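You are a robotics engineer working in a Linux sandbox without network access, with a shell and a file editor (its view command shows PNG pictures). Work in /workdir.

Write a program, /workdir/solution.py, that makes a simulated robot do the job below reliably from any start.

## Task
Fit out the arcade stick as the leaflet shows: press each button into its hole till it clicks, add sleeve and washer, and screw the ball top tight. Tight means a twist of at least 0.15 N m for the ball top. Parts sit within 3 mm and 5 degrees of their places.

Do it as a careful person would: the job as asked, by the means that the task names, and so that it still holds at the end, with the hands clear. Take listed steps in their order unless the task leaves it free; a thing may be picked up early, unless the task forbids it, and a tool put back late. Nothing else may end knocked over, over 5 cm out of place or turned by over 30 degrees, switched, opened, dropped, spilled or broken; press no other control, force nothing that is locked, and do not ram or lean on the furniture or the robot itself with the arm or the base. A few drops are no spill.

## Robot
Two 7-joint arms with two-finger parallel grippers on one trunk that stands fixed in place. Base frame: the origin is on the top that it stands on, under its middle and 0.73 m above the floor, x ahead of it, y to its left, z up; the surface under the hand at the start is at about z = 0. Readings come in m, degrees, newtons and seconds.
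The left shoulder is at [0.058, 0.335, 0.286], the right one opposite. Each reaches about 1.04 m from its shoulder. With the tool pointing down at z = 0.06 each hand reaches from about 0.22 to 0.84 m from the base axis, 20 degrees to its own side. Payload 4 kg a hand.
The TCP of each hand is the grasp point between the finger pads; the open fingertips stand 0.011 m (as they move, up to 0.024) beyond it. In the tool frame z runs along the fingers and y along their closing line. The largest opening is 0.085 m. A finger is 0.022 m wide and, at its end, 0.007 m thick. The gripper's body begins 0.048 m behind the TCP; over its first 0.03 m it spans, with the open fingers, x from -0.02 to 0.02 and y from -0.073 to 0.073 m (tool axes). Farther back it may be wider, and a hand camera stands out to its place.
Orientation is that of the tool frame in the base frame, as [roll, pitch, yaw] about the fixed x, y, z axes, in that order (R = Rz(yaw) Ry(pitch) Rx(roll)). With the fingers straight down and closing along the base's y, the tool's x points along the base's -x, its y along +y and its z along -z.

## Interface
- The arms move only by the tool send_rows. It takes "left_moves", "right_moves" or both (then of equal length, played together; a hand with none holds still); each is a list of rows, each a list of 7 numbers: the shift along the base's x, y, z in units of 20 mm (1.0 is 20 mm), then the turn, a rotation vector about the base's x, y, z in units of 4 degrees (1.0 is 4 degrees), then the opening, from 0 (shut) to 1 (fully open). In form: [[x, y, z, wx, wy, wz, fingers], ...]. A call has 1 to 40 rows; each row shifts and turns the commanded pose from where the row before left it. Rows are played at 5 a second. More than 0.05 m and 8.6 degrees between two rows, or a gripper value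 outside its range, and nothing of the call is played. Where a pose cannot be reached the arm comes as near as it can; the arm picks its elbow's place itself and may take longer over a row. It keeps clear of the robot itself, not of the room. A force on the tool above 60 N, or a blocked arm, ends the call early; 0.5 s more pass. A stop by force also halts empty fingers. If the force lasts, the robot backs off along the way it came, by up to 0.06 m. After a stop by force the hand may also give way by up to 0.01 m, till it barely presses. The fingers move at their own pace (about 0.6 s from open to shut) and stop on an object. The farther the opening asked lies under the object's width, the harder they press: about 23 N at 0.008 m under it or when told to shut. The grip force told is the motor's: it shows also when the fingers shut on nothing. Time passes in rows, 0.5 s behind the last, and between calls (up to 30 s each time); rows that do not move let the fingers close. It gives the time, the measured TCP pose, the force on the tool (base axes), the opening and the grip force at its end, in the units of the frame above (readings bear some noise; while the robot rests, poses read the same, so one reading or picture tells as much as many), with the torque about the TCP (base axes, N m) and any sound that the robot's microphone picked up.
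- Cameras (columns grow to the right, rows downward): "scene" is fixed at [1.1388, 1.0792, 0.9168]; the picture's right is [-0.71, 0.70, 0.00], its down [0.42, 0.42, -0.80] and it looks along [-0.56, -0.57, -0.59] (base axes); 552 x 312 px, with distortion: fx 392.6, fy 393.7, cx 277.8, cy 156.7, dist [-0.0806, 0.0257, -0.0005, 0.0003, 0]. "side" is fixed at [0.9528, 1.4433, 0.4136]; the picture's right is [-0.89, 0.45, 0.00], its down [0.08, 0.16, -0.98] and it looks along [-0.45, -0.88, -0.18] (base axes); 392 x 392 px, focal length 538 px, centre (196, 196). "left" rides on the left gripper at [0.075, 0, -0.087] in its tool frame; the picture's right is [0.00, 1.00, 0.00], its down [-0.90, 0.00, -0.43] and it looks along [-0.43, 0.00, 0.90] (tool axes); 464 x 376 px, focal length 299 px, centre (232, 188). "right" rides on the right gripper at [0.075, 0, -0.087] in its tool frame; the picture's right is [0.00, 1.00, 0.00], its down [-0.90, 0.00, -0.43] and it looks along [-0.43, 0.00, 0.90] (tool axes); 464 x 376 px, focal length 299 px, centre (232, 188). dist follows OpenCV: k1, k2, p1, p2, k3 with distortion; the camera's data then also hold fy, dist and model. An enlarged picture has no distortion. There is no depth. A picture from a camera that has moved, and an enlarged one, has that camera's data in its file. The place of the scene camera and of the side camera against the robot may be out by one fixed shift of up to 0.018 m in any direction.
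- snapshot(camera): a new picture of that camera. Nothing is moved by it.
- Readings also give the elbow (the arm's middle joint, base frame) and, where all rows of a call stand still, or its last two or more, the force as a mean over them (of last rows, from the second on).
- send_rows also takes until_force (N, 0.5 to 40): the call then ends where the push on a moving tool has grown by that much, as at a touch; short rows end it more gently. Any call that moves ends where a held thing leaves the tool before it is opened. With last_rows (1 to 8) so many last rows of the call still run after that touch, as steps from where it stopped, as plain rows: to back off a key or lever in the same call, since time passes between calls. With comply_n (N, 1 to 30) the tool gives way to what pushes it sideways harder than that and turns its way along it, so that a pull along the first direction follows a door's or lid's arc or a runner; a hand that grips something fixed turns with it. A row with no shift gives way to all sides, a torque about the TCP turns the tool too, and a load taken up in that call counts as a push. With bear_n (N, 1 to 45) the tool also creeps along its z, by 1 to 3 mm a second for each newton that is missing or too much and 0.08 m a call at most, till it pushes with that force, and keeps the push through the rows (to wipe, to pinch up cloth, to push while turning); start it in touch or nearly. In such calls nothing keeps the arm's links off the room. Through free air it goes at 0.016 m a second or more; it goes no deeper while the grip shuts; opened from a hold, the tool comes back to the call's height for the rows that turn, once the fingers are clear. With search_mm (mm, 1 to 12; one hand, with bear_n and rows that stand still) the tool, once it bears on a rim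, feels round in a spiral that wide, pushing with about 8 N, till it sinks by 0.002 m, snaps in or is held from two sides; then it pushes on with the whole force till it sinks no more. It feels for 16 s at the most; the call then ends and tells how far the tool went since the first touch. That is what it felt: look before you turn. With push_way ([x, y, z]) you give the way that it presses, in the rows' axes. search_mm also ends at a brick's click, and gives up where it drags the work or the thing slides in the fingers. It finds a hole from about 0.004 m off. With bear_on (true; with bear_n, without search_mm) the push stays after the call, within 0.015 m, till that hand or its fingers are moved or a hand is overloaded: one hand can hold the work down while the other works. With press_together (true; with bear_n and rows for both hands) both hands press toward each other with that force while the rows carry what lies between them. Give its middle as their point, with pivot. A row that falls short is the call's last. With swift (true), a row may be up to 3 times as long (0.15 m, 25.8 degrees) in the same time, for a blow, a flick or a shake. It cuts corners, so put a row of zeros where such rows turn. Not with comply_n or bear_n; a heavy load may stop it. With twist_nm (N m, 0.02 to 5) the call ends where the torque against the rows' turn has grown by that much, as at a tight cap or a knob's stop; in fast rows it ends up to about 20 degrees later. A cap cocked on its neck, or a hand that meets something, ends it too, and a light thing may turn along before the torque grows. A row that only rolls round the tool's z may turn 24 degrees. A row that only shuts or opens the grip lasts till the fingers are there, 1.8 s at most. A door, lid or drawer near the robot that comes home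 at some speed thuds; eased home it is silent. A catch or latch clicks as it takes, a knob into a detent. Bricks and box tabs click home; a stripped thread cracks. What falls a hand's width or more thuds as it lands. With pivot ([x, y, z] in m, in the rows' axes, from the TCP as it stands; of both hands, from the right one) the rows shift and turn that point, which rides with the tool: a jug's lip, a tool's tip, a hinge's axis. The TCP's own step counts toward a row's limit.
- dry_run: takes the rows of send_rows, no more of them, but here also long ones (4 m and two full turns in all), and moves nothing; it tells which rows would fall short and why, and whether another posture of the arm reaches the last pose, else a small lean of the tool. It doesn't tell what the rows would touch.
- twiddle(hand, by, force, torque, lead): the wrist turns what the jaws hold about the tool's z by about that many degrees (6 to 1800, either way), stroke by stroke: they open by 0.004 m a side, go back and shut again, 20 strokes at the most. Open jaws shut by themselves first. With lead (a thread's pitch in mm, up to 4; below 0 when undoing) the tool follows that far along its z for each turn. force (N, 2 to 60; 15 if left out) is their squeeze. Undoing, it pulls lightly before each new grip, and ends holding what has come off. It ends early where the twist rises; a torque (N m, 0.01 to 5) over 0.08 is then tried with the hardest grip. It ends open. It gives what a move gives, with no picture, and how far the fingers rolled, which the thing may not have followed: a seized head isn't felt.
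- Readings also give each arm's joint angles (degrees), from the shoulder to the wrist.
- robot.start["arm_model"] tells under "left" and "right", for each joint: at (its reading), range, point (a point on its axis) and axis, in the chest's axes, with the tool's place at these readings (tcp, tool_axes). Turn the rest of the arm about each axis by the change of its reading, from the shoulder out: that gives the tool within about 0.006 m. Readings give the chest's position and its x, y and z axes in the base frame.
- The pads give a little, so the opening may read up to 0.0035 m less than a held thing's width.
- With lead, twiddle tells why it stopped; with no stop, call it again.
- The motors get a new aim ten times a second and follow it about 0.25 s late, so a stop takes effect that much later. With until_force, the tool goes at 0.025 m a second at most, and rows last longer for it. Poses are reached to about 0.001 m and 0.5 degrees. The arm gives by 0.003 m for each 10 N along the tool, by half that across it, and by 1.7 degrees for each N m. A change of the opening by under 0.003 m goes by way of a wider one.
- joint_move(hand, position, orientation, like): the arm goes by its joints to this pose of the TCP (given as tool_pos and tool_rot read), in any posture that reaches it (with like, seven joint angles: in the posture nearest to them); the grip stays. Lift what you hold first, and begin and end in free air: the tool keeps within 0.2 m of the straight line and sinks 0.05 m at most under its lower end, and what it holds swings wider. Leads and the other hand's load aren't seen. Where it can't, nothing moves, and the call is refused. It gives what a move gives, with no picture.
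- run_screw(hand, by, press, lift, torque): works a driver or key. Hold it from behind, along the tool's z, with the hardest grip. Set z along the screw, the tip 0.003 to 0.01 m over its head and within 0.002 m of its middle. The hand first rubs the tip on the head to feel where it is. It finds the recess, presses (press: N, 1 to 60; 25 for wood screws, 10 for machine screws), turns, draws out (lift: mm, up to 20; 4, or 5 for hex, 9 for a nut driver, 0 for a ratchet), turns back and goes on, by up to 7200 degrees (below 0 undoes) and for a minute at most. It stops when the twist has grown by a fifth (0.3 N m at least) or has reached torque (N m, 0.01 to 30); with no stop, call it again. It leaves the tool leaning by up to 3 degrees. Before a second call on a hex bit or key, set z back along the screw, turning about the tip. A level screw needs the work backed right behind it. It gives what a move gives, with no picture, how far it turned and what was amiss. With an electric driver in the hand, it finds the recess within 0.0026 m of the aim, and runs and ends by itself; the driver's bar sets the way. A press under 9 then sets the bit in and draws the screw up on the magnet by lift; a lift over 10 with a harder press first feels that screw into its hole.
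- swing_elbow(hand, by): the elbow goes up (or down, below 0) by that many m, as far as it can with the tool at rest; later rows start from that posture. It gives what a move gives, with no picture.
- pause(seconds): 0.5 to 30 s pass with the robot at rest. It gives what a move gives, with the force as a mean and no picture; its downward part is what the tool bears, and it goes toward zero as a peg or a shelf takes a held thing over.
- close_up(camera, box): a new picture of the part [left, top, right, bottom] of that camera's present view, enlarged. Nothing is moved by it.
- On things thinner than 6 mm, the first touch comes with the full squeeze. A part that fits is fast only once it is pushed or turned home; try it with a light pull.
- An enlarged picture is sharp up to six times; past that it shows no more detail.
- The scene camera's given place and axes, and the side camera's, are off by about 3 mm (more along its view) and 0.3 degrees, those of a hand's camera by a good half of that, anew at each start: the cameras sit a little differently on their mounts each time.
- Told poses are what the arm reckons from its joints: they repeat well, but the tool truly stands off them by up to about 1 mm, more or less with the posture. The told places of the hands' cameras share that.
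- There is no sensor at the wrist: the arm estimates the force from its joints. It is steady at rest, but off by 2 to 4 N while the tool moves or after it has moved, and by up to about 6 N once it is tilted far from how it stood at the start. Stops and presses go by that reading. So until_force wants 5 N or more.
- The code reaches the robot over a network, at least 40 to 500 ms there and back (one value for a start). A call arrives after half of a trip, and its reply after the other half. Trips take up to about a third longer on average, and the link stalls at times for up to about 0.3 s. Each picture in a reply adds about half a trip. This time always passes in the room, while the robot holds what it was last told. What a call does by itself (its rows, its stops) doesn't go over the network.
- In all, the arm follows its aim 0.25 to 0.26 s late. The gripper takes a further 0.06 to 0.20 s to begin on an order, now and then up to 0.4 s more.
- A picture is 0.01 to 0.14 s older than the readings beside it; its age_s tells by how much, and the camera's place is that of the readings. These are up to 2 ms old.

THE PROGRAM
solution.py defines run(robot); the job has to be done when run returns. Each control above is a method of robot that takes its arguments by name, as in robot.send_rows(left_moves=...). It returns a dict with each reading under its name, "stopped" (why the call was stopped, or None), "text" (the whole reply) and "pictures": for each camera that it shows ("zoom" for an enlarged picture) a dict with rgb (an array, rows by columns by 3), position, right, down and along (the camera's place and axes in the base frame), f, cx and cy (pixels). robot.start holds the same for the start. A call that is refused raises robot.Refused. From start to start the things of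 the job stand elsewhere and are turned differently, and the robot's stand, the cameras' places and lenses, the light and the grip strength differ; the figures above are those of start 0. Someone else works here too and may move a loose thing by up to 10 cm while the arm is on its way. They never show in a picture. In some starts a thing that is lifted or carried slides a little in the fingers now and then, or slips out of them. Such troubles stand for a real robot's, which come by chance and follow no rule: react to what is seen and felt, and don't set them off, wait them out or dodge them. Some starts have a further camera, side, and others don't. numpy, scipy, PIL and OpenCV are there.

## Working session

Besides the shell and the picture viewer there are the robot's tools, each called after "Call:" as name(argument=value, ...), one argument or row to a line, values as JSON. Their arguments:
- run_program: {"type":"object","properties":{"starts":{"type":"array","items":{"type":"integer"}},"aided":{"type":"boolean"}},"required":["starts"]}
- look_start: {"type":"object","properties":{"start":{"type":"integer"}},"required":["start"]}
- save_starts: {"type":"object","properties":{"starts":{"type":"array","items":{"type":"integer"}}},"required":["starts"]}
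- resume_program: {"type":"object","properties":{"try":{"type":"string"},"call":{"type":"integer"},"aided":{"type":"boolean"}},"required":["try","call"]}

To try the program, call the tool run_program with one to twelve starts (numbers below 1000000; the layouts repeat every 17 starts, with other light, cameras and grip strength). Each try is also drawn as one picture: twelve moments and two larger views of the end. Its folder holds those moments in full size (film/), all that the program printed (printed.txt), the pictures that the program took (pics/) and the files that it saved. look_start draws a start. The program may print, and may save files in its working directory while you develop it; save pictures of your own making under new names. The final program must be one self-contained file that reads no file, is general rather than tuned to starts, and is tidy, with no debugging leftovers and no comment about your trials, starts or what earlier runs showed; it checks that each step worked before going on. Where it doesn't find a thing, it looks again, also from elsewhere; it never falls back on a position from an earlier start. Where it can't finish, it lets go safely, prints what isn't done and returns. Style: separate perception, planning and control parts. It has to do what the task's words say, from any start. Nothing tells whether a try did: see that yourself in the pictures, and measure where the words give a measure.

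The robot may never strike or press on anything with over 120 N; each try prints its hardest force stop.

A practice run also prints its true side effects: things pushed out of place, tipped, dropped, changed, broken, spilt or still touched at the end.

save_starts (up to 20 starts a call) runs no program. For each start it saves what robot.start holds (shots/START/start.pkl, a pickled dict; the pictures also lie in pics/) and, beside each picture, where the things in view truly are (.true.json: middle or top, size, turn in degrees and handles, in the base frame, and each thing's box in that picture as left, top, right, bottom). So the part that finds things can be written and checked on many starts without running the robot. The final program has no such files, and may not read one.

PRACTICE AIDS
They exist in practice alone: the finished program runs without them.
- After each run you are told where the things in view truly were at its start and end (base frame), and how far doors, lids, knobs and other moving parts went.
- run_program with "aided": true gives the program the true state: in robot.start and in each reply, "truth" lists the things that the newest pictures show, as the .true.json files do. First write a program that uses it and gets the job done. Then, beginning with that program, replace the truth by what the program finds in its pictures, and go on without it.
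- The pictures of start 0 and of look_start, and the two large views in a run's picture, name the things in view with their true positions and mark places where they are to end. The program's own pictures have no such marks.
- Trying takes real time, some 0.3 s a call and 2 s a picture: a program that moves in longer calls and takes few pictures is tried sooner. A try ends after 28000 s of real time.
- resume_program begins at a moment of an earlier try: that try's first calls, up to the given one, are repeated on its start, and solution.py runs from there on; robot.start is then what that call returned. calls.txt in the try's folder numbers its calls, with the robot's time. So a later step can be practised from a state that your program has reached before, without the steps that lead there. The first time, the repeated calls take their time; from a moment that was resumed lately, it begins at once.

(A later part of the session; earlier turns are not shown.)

Call:
resume_program(
  try="011_start5",
  call=210,
)

```text
start 5: the program crashed; ended at 484 s after 74 calls; force stops 0; side effects: none; picture: runs/014_start5/film.png
truly, at the start (base frame, m): arcade stick case middle [0.54, 0.379, 0.05], turned 1.0 degrees; shaft sleeve middle [0.395, -0.023, 0.022], turned 127.0 degrees; dust washer middle [0.457, 0.111, 0.016], turned -135.0 degrees; small start button middle [0.44, 0.038, 0.022], turned 130.0 degrees; red push button middle [0.253, 0.156, 0.022], turned 32.0 degrees; yellow push button middle [0.324, 0.136, 0.022], turned 104.0 degrees; green push button middle [0.362, 0.212, 0.022], turned -39.0 degrees; blue push button middle [0.285, 0.081, 0.022], turned -79.0 degrees; white push button middle [0.204, 0.245, 0.016], turned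 44.0 degrees; blue push button middle [0.144, 0.191, 0.016], turned 39.0 degrees; red push button middle [0.276, 0.252, 0.022], turned 134.0 degrees; yellow push button middle [0.338, -0.096, 0.022], turned 135.0 degrees; ball top middle [0.24, 0.016, 0.023], turned -130.0 degrees; orange t-shirt middle [0.19, -0.143, 0.032], its own corners (two of the hem, then the upper outer ends) [[0.137, -0.202, 0.001], [0.182, -0.145, 0.001], [0.294, -0.178, 0.001], [0.097, -0.128, 0.001]], the middle of its top edge [0.265, -0.1, 0.005], 20% lying open; project mat middle [0.484, 0.251, 0.008], turned -135.0 degrees
truly, at the end (base frame, m): arcade stick case middle [0.54, 0.379, 0.05], turned 1.0 degrees; shaft sleeve middle [0.395, -0.023, 0.022], turned 127.0 degrees; dust washer middle [0.457, 0.111, 0.016], turned -135.0 degrees; small start button middle [0.505, 0.449, 0.048], turned 137.0 degrees; red push button middle [0.253, 0.156, 0.022], turned 32.0 degrees; yellow push button middle [0.574, 0.408, 0.05], turned 174.0 degrees; green push button middle [0.464, -0.005, 0.02], turned 127.0 degrees; blue push button middle [0.285, 0.081, 0.022], turned -79.0 degrees; white push button middle [0.204, 0.245, 0.016], turned 44.0 degrees; blue push button middle [0.144, 0.191, 0.016], turned 39.0 degrees; red push button middle [0.538, 0.393, 0.05], turned 158.0 degrees; yellow push button middle [0.338, -0.096, 0.022], turned 135.0 degrees; ball top middle [0.24, 0.016, 0.023], turned -130.0 degrees; arcade stick leaflet middle [0.656, 0.037, 0.133], turned -135.0 degrees; orange t-shirt middle [0.19, -0.143, 0.032], its own corners (two of the hem, then the upper outer ends) [[0.137, -0.202, 0.001], [0.182, -0.145, 0.001], [0.294, -0.178, 0.001], [0.097, -0.128, 0.001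]], the middle of its top edge [0.265, -0.1, 0.005], 20% lying open; project mat middle [0.484, 0.251, 0.008], turned -135.0 degrees
[-44.4, 33.4, -90.6, 132.2, -77.4, -49.8, 100.8] [-23.5, -12.8, -16.4, 137.3, -15.0, 27.2, -161.8]
Traceback (most recent call last):
  File "solution.py", line 2160, in run
    n=spy.n; ok=arm.joint_move(np.radians(q)); cur=np.degrees(arm.q); log.append((spy.n-n)*(1 if ok else -1))
                ~~~~~~~~~~~~~~^^^^^^^^^^^^^^^
  File "solution.py", line 1442, in joint_move
    raise Setback("the arm was stopped on its way")
<run_path>.Setback: the arm was stopped on its way
```

```bash
cd /workdir && dev/lg 011_start14 "PRINT Step 5" 12 1 | cut -c1-200; dev/lg 011_start14 "PRINT Step 7" 5 8 | cut -c1-200;  dev/lg 011_start7 "PRINT Step 7" 12 1 | cut -c1-200; dev/lg 011_start14 "attempt ('start" 0 75 | grep -v "\[\] cpu" | cut -c1-200
```

```text
237 rows l t 386.3 [0.2452, 0.2001, 0.1327] [180.0, -10.0, 170.2] F [0.1, 0.1, 0.0] gap 0.0552
238 # identify blue [242. 201. 23.] -> blue [240.9 201. 32.3] ax [ 0.005 -0.001 1. ] tilt 0.3 sc 0.80 | err [0.8 0. 0.5] true tilt 0
 # plan_pick blue [240.8 201. 32.3] ax [0. 0. 1.] tilt 0.0 sc 0.80 lean<= 30 -> ('cost 2.0 clear 5.7', 'lean', 10, 'low', np.False_) cpu 0.6
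240 jm l t 389.4 [0.2439, 0.2005, 0.1327] [180.0, -10.0, 170.2] F [-0.2, -0.7, -0.8] gap 0.0552
241 rows l t 390.5 [0.244, 0.2005, 0.1327] [180.0, -10.0, 170.2] F [-0.8, -0.6, -1.1] gap 0.0552
 # >> pick
242 rows l t 392.2 [0.244, 0.2005, 0.1327] [180.0, -10.0, 170.2] F [-1.0, -0.6, -1.1] gap 0.0439
243 rows l t 396.1 [0.2439, 0.2001, 0.0546] [-180.0, -10.1, 169.8] F [0.5, -0.1, -0.9] gap 0.0439 {uf7.0}
244 rows l t 397.6 [0.2439, 0.2004, 0.051] [-180.0, -10.1, 169.7] F [-0.1, -0.1, 1.0] gap 0.0439 {uf6.0}
245 rows l t 399.4 [0.2439, 0.2003, 0.051] [-180.0, -10.1, 169.7] F [0.2, 0.4, 0.9] gap 0.0
246 rows l t 401.1 [0.2439, 0.2003, 0.051] [-180.0, -10.1, 169.7] F [0.3, 0.5, 0.2] gap 0.0437
247 rows l t 403.4 [0.2442, 0.2008, 0.1333] [180.0, -10.1, 169.8] F [-0.7, -0.1, -0.8] gap 0.0437
 # PRINT Step 5 (blue): the fingers did not close on the part; trying again.
 # >> attempt ('blue', 5, 0.002)
 # plan_pick blue [240.8 201. 32.3] ax [0. 0. 1.] tilt 0.0 sc 0.80 lean<= 30 -> ('cost 2.5 clear 5.7', 'lean', 10, 'low', np.False_) cpu 0.6
317 jm l t 512.8 [0.2435, 0.1988, 0.1328] [179.9, -10.0, 140.2] F [0.9, -0.5, -0.8] gap 0.0
318 rows l t 513.9 [0.2433, 0.1987, 0.133] [179.9, -10.0, 140.1] F [0.3, -1.2, 0.0] gap 0.0
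319 rows l t 515.6 [0.2433, 0.1987, 0.133] [179.9, -10.0, 140.1] F [0.3, -1.2, 0.1] gap 0.0552
320 # identify blue [241. 201. 22.] -> None
 # PRINT Step 7 (blue): the part is not where it was; trying again.
 # >> attempt ('blue', 7, 0.002)
 # >> search
321 jm l t 519.2 [0.2724, 0.2009, 0.2489] [-180.0, -25.9, -180.0] F [0.1, -1.0, -1.1] gap 0.0552
322 rows l t 520.4 [0.2725, 0.2009, 0.2487] [179.9, -25.9, -180.0] F [0.0, -0.9, -0.9] gap 0.0552
324 # identify blue [321. 159. 20.] -> blue [318.1 152.1 32.9] ax [ 0.003 -0.003 1. ] tilt 0.2 sc 0.68 | err [1.1 1.1 1.1] true tilt 0
 # >> approach ('blue', 7, 0.002)
 # plan_pick blue [318.1 152.1 32.9] ax [0. 0. 1.] tilt 0.0 sc 0.68 lean<= 30 -> ('cost 1.9 clear 5.7', 'lean', 0, 'low', np.False_) cpu 0.3
325 jm l t 524.8 [0.3183, 0.1522, 0.1309] [-180.0, -0.2, 140.1] F [0.3, -0.8, 0.2] gap 0.0548
249 # identify blue [303. -34. 23.] -> blue [301.9 -33.9 32.1] ax [ 0.007 -0.004 1. ] tilt 0.4 sc 0.70 | err [-0.1 -0.9 0.3] true tilt 0
251 # identify white [259. -81. 20.] -> None
 # plan_pick blue [301.9 -33.9 32.1] ax [0. 0. 1.] tilt 0.0 sc 0.70 lean<= 30 -> ('cost 1.3 clear 5.7', 'lean', 0, 'low', np.False_) cpu 0.3
252 jm l t 382.2 [0.3021, -0.0343, 0.1314] [179.9, 0.1, 130.2] F [0.9, -0.5, -0.7] gap 0.0552
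253 rows l t 383.3 [0.3022, -0.0343, 0.1314] [179.9, 0.1, 130.2] F [0.7, -0.1, -0.9] gap 0.0552
 # >> pick
254 rows l t 384.8 [0.3022, -0.0343, 0.1313] [179.9, 0.1, 130.2] F [1.1, 0.0, -0.9] gap 0.044
255 rows l t 388.8 [0.3019, -0.0337, 0.0538] [179.9, 0.0, 129.8] F [1.5, 1.8, 1.6] gap 0.044 {uf7.0}
256 rows l t 390.3 [0.302, -0.0339, 0.0515] [179.9, 0.1, 129.8] F [-0.1, 0.2, 1.9] gap 0.044 {uf6.0}
257 rows l t 392.1 [0.3022, -0.034, 0.051] [-179.8, -0.2, 129.8] F [1.2, -1.0, 0.9] gap 0.0
258 rows l t 393.8 [0.3022, -0.034, 0.051] [-179.8, -0.2, 129.8] F [1.1, -1.0, 1.0] gap 0.0436
259 rows l t 396.2 [0.3017, -0.0348, 0.132] [-179.8, -0.2, 129.8] F [0.9, 0.1, 0.6] gap 0.0436
 # PRINT Step 7 (blue): the fingers did not close on the part; trying again.
 # >> attempt ('blue', 7, 0.002)
 # >> attempt ('start', 1, 0.002)
 # >> approach ('start', 1, 0.002)
 # plan_pick start [84.1 0.5 13.1] ax [-0.67 -0.736 0.095] tilt 84.6 sc 0.53 lean<= 135 -> ('cost 14.1 clear 4.6', 'lean', 132, 'low', np.True_) cpu 0.5
49 jm l t 70.8 [0.1904, 0.0817, 0.1354] [165.2, -46.4, -122.3] F [0.9, 0.0, -1.0] gap 0.0852
50 rows l t 71.9 [0.1906, 0.0818, 0.1354] [165.2, -46.4, -122.4] F [1.4, 0.0, -0.9] gap 0.0852
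51 # identify start [91. 8. 12.] -> start [84.3 0.8 14. ] ax [-0.674 -0.735 0.075] tilt 85.7 sc 0.69 | err [1.9 1. 0.2] true tilt 85
53 # identify sleeve [ 69. -12. 20.] -> None
54 # identify washer [ 64. -10. 20.] -> None
 # plan_pick start [84.3 0.8 14. ] ax [-0.674 -0.735 0.075] tilt 85.7 sc 0.69 lean<= 135 -> ('cost 12.8 clear 5.9', 'lean', 132, 'low', np.True_) cpu 0.4
55 jm l t 77.1 [0.2093, 0.0647, 0.1389] [152.1, -43.0, -114.4] F [-0.7, 0.2, -2.1] gap 0.0852
56 rows l t 78.2 [0.2092, 0.0648, 0.1388] [152.2, -43.0, -114.4] F [0.0, 0.2, -1.7] gap 0.0852
57 # identify start [91. 8. 13.] -> start [84.1 0.5 13.7] ax [-0.675 -0.734 0.075] tilt 85.7 sc 0.68 | err [ 1.7 0.6 -0. ] true tilt 85
 # plan_pick start [84.1 0.5 13.7] ax [-0.675 -0.734 0.075] tilt 85.7 sc 0.68 lean<= 135 -> ('cost 12.7 clear 5.8', 'lean', 132, 'low', np.True_) cpu 0.4
58 jm l t 81.3 [0.2092, 0.0647, 0.1388] [152.2, -43.0, -114.4] F [0.2, 0.2, -1.9] gap 0.0852
59 rows l t 82.4 [0.2092, 0.0647, 0.1388] [152.2, -43.0, -114.4] F [0.0, 0.3, -1.9] gap 0.0852
 # >> pick
60 rows l t 84.3 [0.2091, 0.0639, 0.1387] [152.2, -43.0, -114.4] F [0.0, 1.0, -1.4] gap 0.0376
61 rows l t 91.6 [0.1002, 0.005, 0.0363] [152.2, -43.0, -114.5] F [0.5, 0.7, -0.9] gap 0.0376 {uf7.0}
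62 rows l t 94.1 [0.1009, 0.0046, 0.0296] [152.4, -43.2, -114.5] F [1.3, 1.9, 3.3] gap 0.0376 {uf6.0}
63 rows l t 95.6 [0.1011, 0.0048, 0.0285] [152.4, -43.2, -114.5] F [0.6, 0.9, 1.9] gap 0.0271
64 rows l t 100.7 [0.2101, 0.0637, 0.1393] [152.4, -43.2, -114.5] F [0.3, 0.1, -1.7] gap 0.0271
65 # held start [-4.2 0.5 23.2] ax [ 0.743 -0. 0.669] tilt 48.0 sc 0.00 -> start [-1.3 -0.8 21.6] ax [0.774 0.013 0.633] tilt 50.7 sc 0.68 | err [ 1.1 0.4 -1. ] true tilt 83
 # >> put_down ('start', 1, 0.002)
66 jm l t 103.9 [0.3224, 0.0788, 0.1408] [179.7, -43.4, -118.9] F [-0.1, 0.5, -1.5] gap 0.0271
67 rows l t 105.0 [0.3222, 0.0787, 0.1408] [179.6, -43.4, -119.0] F [0.1, 0.3, -1.0] gap 0.0271
68 # held start [-1.3 -0.8 21.6] ax [0.774 0.013 0.633] tilt 50.7 sc 0.68 -> start [-2.3 -1.1 23. ] ax [0.777 0.012 0.629] tilt 51.0 sc 0.72 | err [ 1. 0.3 -3.2] true tilt 86
69 rows l t 110.2 [0.322, 0.078, 0.043] [179.3, -42.9, -118.8] F [-0.3, -0.4, -1.6] gap 0.0271 {uf7.0}
70 rows l t 113.1 [0.3221, 0.0784, 0.0353] [179.3, -42.9, -118.8] F [-0.6, 0.3, -0.7] gap 0.0271 {uf5.0} stopped in row 11 (left hand): TOUCH
71 rows l t 114.8 [0.3221, 0.0784, 0.0352] [179.4, -42.9, -118.8] F [-1.4, 0.6, -2.0] gap 0.0316
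72 rows l t 118.5 [0.3219, 0.0784, 0.1411] [179.6, -43.3, -118.9] F [0.0, 0.0, -2.4] gap 0.0316
 # >> attempt ('start', 1, 0.002)
 # >> approach ('start', 1, 0.002)
 # plan_pick start [316.1 65.7 16.9] ax [-0.498 -0.865 0.069] tilt 86.1 sc 0.72 lean<= 90 -> ('cost 5.4 clear 5.6', 'lean', 45, 'low', np.True_) cpu 0.8
73 jm l t 122.2 [0.2631, 0.0972, 0.1711] [157.1, -14.4, -119.6] F [0.1, 0.9, -0.4] gap 0.0316
74 jm l t 124.9 [0.2857, 0.111, 0.1716] [157.5, 17.6, -127.4] F [1.0, -0.2, -0.5] gap 0.0316
75 jm l t 127.5 [0.3098, 0.0549, 0.133] [179.7, 41.0, -120.1] F [2.2, 0.1, 0.5] gap 0.0316
76 rows l t 128.6 [0.3098, 0.055, 0.1332] [179.7, 40.9, -120.1] F [1.8, -0.1, 0.5] gap 0.0316
77 rows l t 130.3 [0.3098, 0.055, 0.1331] [179.7, 40.9, -120.2] F [1.9, 0.1, 1.0] gap 0.0548
78 # identify start [321. 74. 16.] -> start [318.9 64.8 20.6] ax [-0.484 -0.871 0.085] tilt 85.1 sc 0.76 | err [1.7 0.3 0.7] true tilt 85
80 # identify white [369. 25. 20.] -> None
81 # identify sleeve [261. 68. 20.] -> None
82 # identify washer [262. 69. 20.] -> None
 # plan_pick start [318.9 64.8 20.6] ax [-0.484 -0.871 0.085] tilt 85.1 sc 0.76 lean<= 90 -> ('cost 3.8 clear 5.7', 'lean', 45, 'low', np.False_) cpu 0.8
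83 jm l t 135.6 [0.3132, 0.0542, 0.1329] [-180.0, 40.2, -119.2] F [2.2, -0.6, 0.6] gap 0.0548
84 rows l t 136.7 [0.3131, 0.0542, 0.133] [-180.0, 40.2, -119.2] F [1.6, -0.5, 0.0] gap 0.0548
 # >> pick
85 rows l t 138.6 [0.3131, 0.0542, 0.133] [-180.0, 40.2, -119.2] F [1.3, -0.6, -0.2] gap 0.0376
86 rows l t 143.2 [0.3132, 0.0533, 0.0387] [-179.9, 40.2, -118.8] F [2.5, -0.3, 0.9] gap 0.0376 {uf7.0}
87 rows l t 144.7 [0.3132, 0.054, 0.0353] [-180.0, 40.2, -118.9] F [1.1, 0.3, 1.3] gap 0.0376 {uf6.0}
88 rows l t 146.4 [0.3131, 0.054, 0.0352] [-180.0, 40.2, -118.9] F [1.6, -0.2, 1.6] gap 0.0268
89 rows l t 149.9 [0.3127, 0.0534, 0.1324] [-180.0, 40.2, -118.8] F [2.0, -0.8, 0.3] gap 0.0268
90 # held start [-0. -0. 19.3] ax [ 0.707 -0. -0.707] tilt 135.0 sc 0.00 -> start [-0.8 -1.2 20.9] ax [ 0.682 -0.007 -0.731] tilt 137.0 sc 0.72 | err [ 2.1 0.7 -0.2] true tilt 85
 # >> put_down ('start', 1, 0.002)
91 rows l t 152.2 [0.3124, 0.0539, 0.1402] [-180.0, 40.2, -118.9] F [1.6, 0.7, 0.1] gap 0.0268
92 jm l t 155.7 [0.288, 0.051, 0.1865] [144.1, 2.1, -157.9] F [2.2, -0.6, -0.1] gap 0.0268
93 jm l t 158.7 [0.3318, 0.0466, 0.1562] [-179.5, -43.1, 167.7] F [0.6, 0.0, -0.6] gap 0.0268
94 rows l t 159.8 [0.3318, 0.0466, 0.1563] [-179.6, -43.0, 167.8] F [1.2, 0.8, -1.3] gap 0.0268
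95 # held start [-0.8 -1.2 20.9] ax [ 0.682 -0.007 -0.731] tilt 137.0 sc 0.72 -> start [-0.9 -0.8 19.5] ax [ 0.678 -0.017 -0.735] tilt 137.3 sc 0.81 | err [ 0.3 0.5 -0.4] true tilt 2
96 rows l t 165.2 [0.3289, 0.0466, 0.052] [-178.9, -42.7, 167.3] F [0.8, -0.2, -1.1] gap 0.0268 {uf7.0}
97 rows l t 167.6 [0.3298, 0.0462, 0.0464] [-178.9, -42.7, 167.3] F [0.2, 0.3, -0.2] gap 0.0268 {uf5.0} stopped in row 9 (left hand): TOUCH
```

```bash
cd /workdir && grep -c REFUSED runs/014_start5/calls.log; awk '{print ($3=="REFUSED")?"R":"."}' runs/014_start5/calls.log | tr -d '\n'; echo; tail -1 runs/014_start5/calls.log | cut -c1-300; grep -n "def joint_move" -A18 src/40_control.py
```

```text
6
.......R........R..................R..................R...R..R............
74 joint_move l t 484.2 [0.5067, -0.0149, 0.3256] [-129.8, -4.8, -103.2] F [-0.4, -2.4, 0.6] gap 0.0 q [-82, -24, -112, 110, -13, 13, 70]  heard: thud / stopped (left hand): the held thing left the tool; the commanded pose is now the measured one
110:    def joint_move(self, q, splits=3):
111-        """By the joints to a posture; tells whether the robot took the order.
112-
113-        A refused move is split where the upper arm passes the vertical, or else in the middle.
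114-        """
115-        goal, now = self.chain.pose(q), self.q
116-        try:
117-            reply = self.robot.joint_move(
118-                hand=self.name, position=[float(x) for x in goal.p], like=[float(x) for x in np.degrees(q)],
119-                orientation=[float(x) for x in Rotation.from_matrix(goal.R).as_euler("xyz", degrees=True)])
120-        except self.robot.Refused:
121-            share = now[1] / (now[1] - q[1]) if now[1] * q[1] < -0.002 else 0.5
122-            return splits > 0 and all(self.joint_move(x, splits - 1) for x in (now + share * (q - now), q))
123-        self._take(reply)
124-        self.aim = goal
125-        if reply["stopped"] or length(self.pose.p - goal.p) > 0.004:
126-            self.aim = self.pose
127-            raise Setback("the arm was stopped on its way")
128-        return True
```

```bash
cd /workdir && wc -l src/*.py && cat src/10_common.py src/20_view.py
```

```text
   236 src/10_common.py
    97 src/20_view.py
   116 src/22_edges.py
   163 src/24_parts.py
   137 src/26_scene.py
   566 src/30_planning.py
   213 src/40_control.py
   192 src/50_lookout.py
   373 src/60_job.py
  2093 total
"""Fit out the arcade stick: nine snap-in buttons, shaft sleeve, dust washer and ball top.

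The file has five parts: what the things look like, perception, planning, control and the job.
Lengths are in metres, and angles in radians unless a name or a comment says degrees.
"""
import re
from dataclasses import dataclass, field
from functools import cached_property

import cv2
import numpy as np
from scipy import ndimage
from scipy.sparse.csgraph import dijkstra
from scipy.spatial.transform import Rotation

# ======================================================================================
# Geometry and the things of the job
# ======================================================================================

UP = np.array([0.0, 0.0, 1.0])


def unit(v):
    v = np.asarray(v, float)
    return v / np.maximum(np.linalg.norm(v, axis=-1, keepdims=True), 1e-12)


def length(v):
    return np.linalg.norm(v, axis=-1)


def turn(rotvec):
    """Rotation matrices from rotation vectors."""
    return Rotation.from_rotvec(rotvec).as_matrix()


def rotvec_of(matrix):
    return Rotation.from_matrix(matrix).as_rotvec()


def angle_between(a, b):
    """In degrees."""
    return np.degrees(np.arccos(np.clip(np.sum(unit(a) * unit(b), -1), -1, 1)))


def frame_about(axis):
    """A rotation whose third column is the axis."""
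    z = unit(axis)
    x = unit(np.cross([0.0, 1.0, 0.0] if abs(z[2]) > 0.7 else UP, z))
    return np.column_stack([x, np.cross(z, x), z])


def align(a, b):
    """The shortest rotation that takes direction a to direction b."""
    normal = np.cross(a, b)
    if length(normal) < 1e-9:
        normal = frame_about(a)[:, 0]
    return turn(unit(normal) * np.radians(angle_between(a, b)))


def direction(azimuth, tilt):
    """Unit vector that leans from the vertical by tilt toward azimuth (both in degrees)."""
    a, t = np.radians(azimuth), np.radians(tilt)
    return np.array([np.cos(a) * np.sin(t), np.sin(a) * np.sin(t), np.cos(t)])


@dataclass(frozen=True, eq=False)
class Pose:
    """A frame: its origin p and its axes R (columns)."""
    p: np.ndarray
    R: np.ndarray

    def to_world(self, points):
        return self.p + np.asarray(points) @ self.R.T

    def to_local(self, points):
        return (np.asarray(points) - self.p) @ self.R

    def shifted(self, by):
        return Pose(self.p + by, self.R)


class Shape:
    """A solid of revolution, given in mm. Heights run along its axis from the point where it is gripped."""

    def __init__(self, profile, rims, bite, lying_tilt, max_lean):
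        self.profile = np.array(profile) / 1000             # corners (radius, height) from the bottom up
        self.rims = np.reshape(rims, (-1, 2)) / 1000        # the circles that show as edges
        self.bite = bite / 1000                             # how far the fingertips reach past the grip point
        self.lying_tilt = lying_tilt                        # degrees from upright when it lies on its side
        self.max_lean = max_lean                            # degrees that the tool may lean while fitting it
        self.radius = self.profile[:, 0].max()
        self.width = 2 * self.radius
        self.bottom, self.top = self.profile[[0, -1], 1]
        self.walls = [(a, b) for a, b in zip(self.profile, self.profile[1:]) if b[1] > a[1]]


def button_shape(flange):
    body, plunger = flange - 2.1, flange - 4.1
    foot = [(body - 2, -25.5), (body, -22.7)]
    collar = [(body, -1.5), (flange, -1.5), (flange, 1.4), (flange - 0.9, 2.3), (plunger + 0.3, 2.3)]
    cap = [(plunger, 5.1), (plunger - 1.1, 5.9)]
    return Shape(foot + collar + [(plunger, 2.3)] + cap, rims=foot + collar + cap, bite=4.5, lying_tilt=86, max_lean=30)


BIG_BUTTON, START_BUTTON = button_shape(16.5), button_shape(13.5)
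SLEEVE = Shape([(6.4, -25), (6.4, 6.2), (5.7, 7)], rims=[(4.75, -25), (6.4, -25), (6.4, 6.2), (5.7, 7), (4.75, 7)],
               bite=6, lying_tilt=90, max_lean=50)
WASHER = Shape([(19, -1), (19, 1)], rims=[(19, -1), (19, 1), (7.2, 1)], bite=3.5, lying_tilt=0, max_lean=20)
BALL = Shape([(17, -16), (17, 17)], rims=[], bite=9, lying_tilt=90, max_lean=0)
SHAPES = dict(red=BIG_BUTTON, yellow=BIG_BUTTON, green=BIG_BUTTON, blue=BIG_BUTTON, white=BIG_BUTTON,
              start=START_BUTTON, sleeve=SLEEVE, washer=WASHER, ball=BALL)

MAT_THICKNESS = 0.006
CASE_HALF = np.array([0.145, 0.098])
CASE_HEIGHT = 0.052
PANEL_HEIGHT = MAT_THICKNESS + CASE_HEIGHT
STUD_TOP = 0.035    # over the panel

# The printed rings on the panel (x, y, radius), in the case's frame, which has z = 0 on the panel.
RINGS = np.array([[-82, 0, 29.6], [-34, 70, 15.05],
                  [-2, 14, 17.75], [34, 28, 17.75], [70, 28, 17.75], [106, 22, 17.75],
                  [-2, -25, 17.75], [34, -11, 17.75], [70, -11, 17.75], [106, -17, 17.75]]) / 1000
STICK = 0

# The leaflet's steps in order: the kind of part, its ring, and the height of its grip point when home.
STEPS = (("start", 1, 0.002),
         ("red", 2, 0.002), ("yellow", 3, 0.002), ("green", 4, 0.002), ("blue", 5, 0.002),
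         ("white", 6, 0.002), ("blue", 7, 0.002), ("red", 8, 0.002), ("yellow", 9, 0.002),
         ("sleeve", STICK, 0.019), ("washer", STICK, 0.001), ("ball", STICK, 0.043))

# The leaflet's frame lies in the middle of its lower edge, x along that edge and y toward the wall.
LEAFLET_HALF_WIDTH = 0.21
LEAFLET_TOP = np.array([0.0, 0.159, 0.265])
# Its drawings: left, right, bottom and top in mm from the lower left corner, and how dark each is.
LEAFLET_DRAWINGS = ((34, 116, 192, 241, 1), (153, 272, 179, 215, 0.6), (300, 387, 192, 241, 0.5),
                    (32, 118, 103, 152, 0.5), (176, 274, 90, 147, 0.6), (310, 410, 90, 147, 0.6),
                    (39, 135, 6, 49, 0.6), (149, 253, 15, 78, 1), (290, 389, 5, 72, 1))


@dataclass(eq=False)
class Part:
    kind: str
    centre: np.ndarray      # the grip point
    axis: np.ndarray
    score: float = 0.0      # the share of its edges that were found in the picture
    evidence: float = 0.0   # mm of edge found, less a charge for those looked for

    @property
    def shape(self):
        return SHAPES[self.kind]

    @cached_property
    def frame(self):
        return Pose(self.centre, frame_about(self.axis))

    @property
    def middle(self):
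        return self.centre + self.axis * (self.shape.bottom + self.shape.top) / 2

    @property
    def tilt(self):
        return angle_between(self.axis, UP)

    @property
    def lowest(self):
        """Height of its lowest point."""
        if self.shape is BALL:
            return self.centre[2] - BALL.radius
        side = np.hypot(*self.axis[:2])
        return self.centre[2] + min(h * self.axis[2] - r * side for r, h in self.shape.profile)

    def in_frame(self, pose):
        return Part(self.kind, pose.to_local(self.centre), self.axis @ pose.R, self.score)

    def out_of_frame(self, pose):
        return Part(self.kind, pose.to_world(self.centre), pose.R @ self.axis, self.score)


@dataclass
class World:
    """What is known about the table. Perception fills it in and planning reads it."""
    case: Pose = None
    leaflet: Pose = None
    loose: list = field(default_factory=list)       # parts, in the base frame
    fitted: list = field(default_factory=list)      # parts, in the case's frame
    cloth: list = field(default_factory=list)       # spots (x, y) covered by cloth
    level: list = field(default_factory=list)       # spots seen to be bare and level
    table: list = field(default_factory=list)       # spots where things have stood, so there is table there

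    @property
    def parts(self):
        return self.loose + [part.out_of_frame(self.case) for part in self.fitted]

    def missing(self, kind):
        return sum(step[0] == kind for step in STEPS) - sum(part.kind == kind for part in self.loose + self.fitted)

    def home(self, step, height=None):
        """Where the part of this step belongs, or its pose with the grip point at another height over the panel."""
        kind, ring, seated = step
        return Part(kind, np.r_[RINGS[ring, :2], seated if height is None else height], UP).out_of_frame(self.case)

    def floor_under(self, part):
        if self.over_case(part.centre):
            return self.case.to_world(self.case.to_local(part.centre) * [1, 1, 0])[2]
        return MAT_THICKNESS if part.lowest > MAT_THICKNESS / 2 else 0.0

    def over_case(self, points, border=0.0):
        if self.case is None:
            return np.zeros(np.shape(points)[:-1], bool)
        return (np.abs(self.case.to_local(points)[..., :2]) < CASE_HALF + border).all(-1)


# The gripper, in the tool frame.
FULL_GAP = 0.0852
FINGER_HALF_WIDTH = 0.011
CAMERA_PLACE = np.array([0.075, 0.0, -0.087])
CAMERA_AXES = np.array([[0.0, 1.0, 0.0], [-0.9021, 0.0, -0.4316], [-0.4316, 0.0, 0.9021]])


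def tip_reach(gap):
    """How far the fingertips stand beyond the TCP; the fingers swing on parallel links."""
    return np.sqrt(0.05715 ** 2 - (gap / 2 - 0.0049) ** 2) - 0.03274


def finger_boxes(gap):
    """Lower and upper corners of boxes that make up the two fingers."""
    y, z, w = gap / 2, tip_reach(gap), FINGER_HALF_WIDTH
    one = np.array([[[-w, y, z - 0.038], [w, y + 0.007, z]],
                    [[-w, y + 0.007, z - 0.04], [w, y + 0.0135, z - 0.006]],
                    [[-0.019, max(y - 0.012, 0), z - 0.075], [0.019, y + 0.032, z - 0.04]]])
    other = one.copy()
    other[:, :, 1] = -one[:, ::-1, 1]
    return np.concatenate([one, other])


# ======================================================================================
# Perception
# ======================================================================================

class View:
    """A picture with its camera. For a hand's camera, tool and gap tell where the fingers are."""

    def __init__(self, picture, mount=np.zeros(6), tool=None, gap=None):
        self.picture, self.tool, self.gap = picture, tool, gap
        self.rgb = np.asarray(picture["rgb"], np.float32)
        self.focal = np.array([picture["f"], picture.get("fy", picture["f"])])
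        self.centre = np.array([picture["cx"], picture["cy"]]) - 0.5
        self.distortion = picture.get("dist")
        self.size = np.array(self.rgb.shape[1::-1])
        self.hidden_below = -np.inf     # for a look at a part that is sunk into the panel
        self.remount(mount)

    def remount(self, mount):
        """Corrects the told place of the camera by a shift and a turn in its own axes."""
        told = np.array([self.picture[k] for k in ("right", "down", "along")])
        self.eye = self.picture["position"] + mount[:3] @ told
        self.axes = turn(mount[3:]) @ told

    def depth(self, points):
        return (points - self.eye) @ self.axes[2]

    def project(self, points):
        x = (np.asarray(points) - self.eye) @ self.axes.T
        flat = x[..., :2] / np.maximum(x[..., 2:], 1e-3)
        if self.distortion is not None:
            r2 = np.minimum(np.sum(flat ** 2, -1, keepdims=True), 1.5)
            flat = flat * (1 + self.distortion[0] * r2 + self.distortion[1] * r2 ** 2)
        return self.centre + self.focal * flat

    def rays(self, pixels):
        flat = (np.asarray(pixels) - self.centre) / self.focal
        return self.axes[2] + flat @ self.axes[:2]

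    def on_plane(self, pixels, point, normal=UP):
        rays = self.rays(pixels)
        return self.eye + rays * (((point - self.eye) @ normal) / (rays @ normal))[..., None]

    def inside(self, pixels, border=1.0):
        return ((pixels >= border) & (pixels <= self.size - 1 - border)).all(-1)

    def behind_fingers(self, points, pad=0.0):
        if self.tool is None:
            return np.zeros(np.shape(points)[:-1], bool)
        eye = self.tool.to_local(self.eye)
        way = self.tool.to_local(points) - eye + 1e-9
        hidden = np.zeros(way.shape[:-1], bool)
        for low, high in finger_boxes(self.gap):
            a, b = (low - pad - eye) / way, (high + pad - eye) / way
            hidden |= np.minimum(a, b).max(-1) < np.minimum(np.maximum(a, b).min(-1), 1)
        return hidden

    def sees(self, points, pad=0.0):
        return ((self.depth(points) > 0.03) & self.inside(self.project(points))
                & (points[..., 2] > self.hidden_below) & ~self.behind_fingers(points, pad))

    def pixel_width(self, point):
        return self.depth(point) / self.focal[0]

    @cached_property
    def pixels(self):
        return np.stack(np.meshgrid(np.arange(self.size[0]), np.arange(self.size[1])), -1)

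    @cached_property
    def open_pixels(self):
        """1 where the fingers leave the view free, else 0."""
        hidden = self.behind_fingers(self.eye + 0.3 * self.rays(self.pixels[2::4, 2::4]), 0.003)
        return cv2.resize((~hidden).astype(np.float32), tuple(self.size), interpolation=cv2.INTER_NEAREST)

    def read(self, image, points):
        """Values of an image of this view where the points show; 0 where they don't."""
        pixels = self.project(points)
        return sample(image * self.open_pixels, pixels) * (self.inside(pixels) & (self.depth(points) > 0.05))

    @cached_property
    def slopes(self):
        return colour_slopes(self.rgb, 1.0)

    @cached_property
    def grain(self):
        """The slope that noise and texture reach."""
        return 0.004 + 1.5 * np.median(length(np.concatenate(self.slopes, 2)))


def sample(image, pixels):
    """Values of an image at pixel places given as an array of shape (..., 2)."""
    flat = np.asarray(pixels, np.float32).reshape(-1, 2)
    count = len(flat)
    flat = np.resize(flat, (count // 1024 + 1, 1024, 2)) if count else np.zeros((1, 1024, 2), np.float32)
    values = cv2.remap(image, flat[..., 0], flat[..., 1], cv2.INTER_LINEAR, borderMode=cv2.BORDER_REPLICATE)
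    return values.reshape((-1,) + image.shape[2:])[:count].reshape(np.shape(pixels)[:-1] + image.shape[2:])
```

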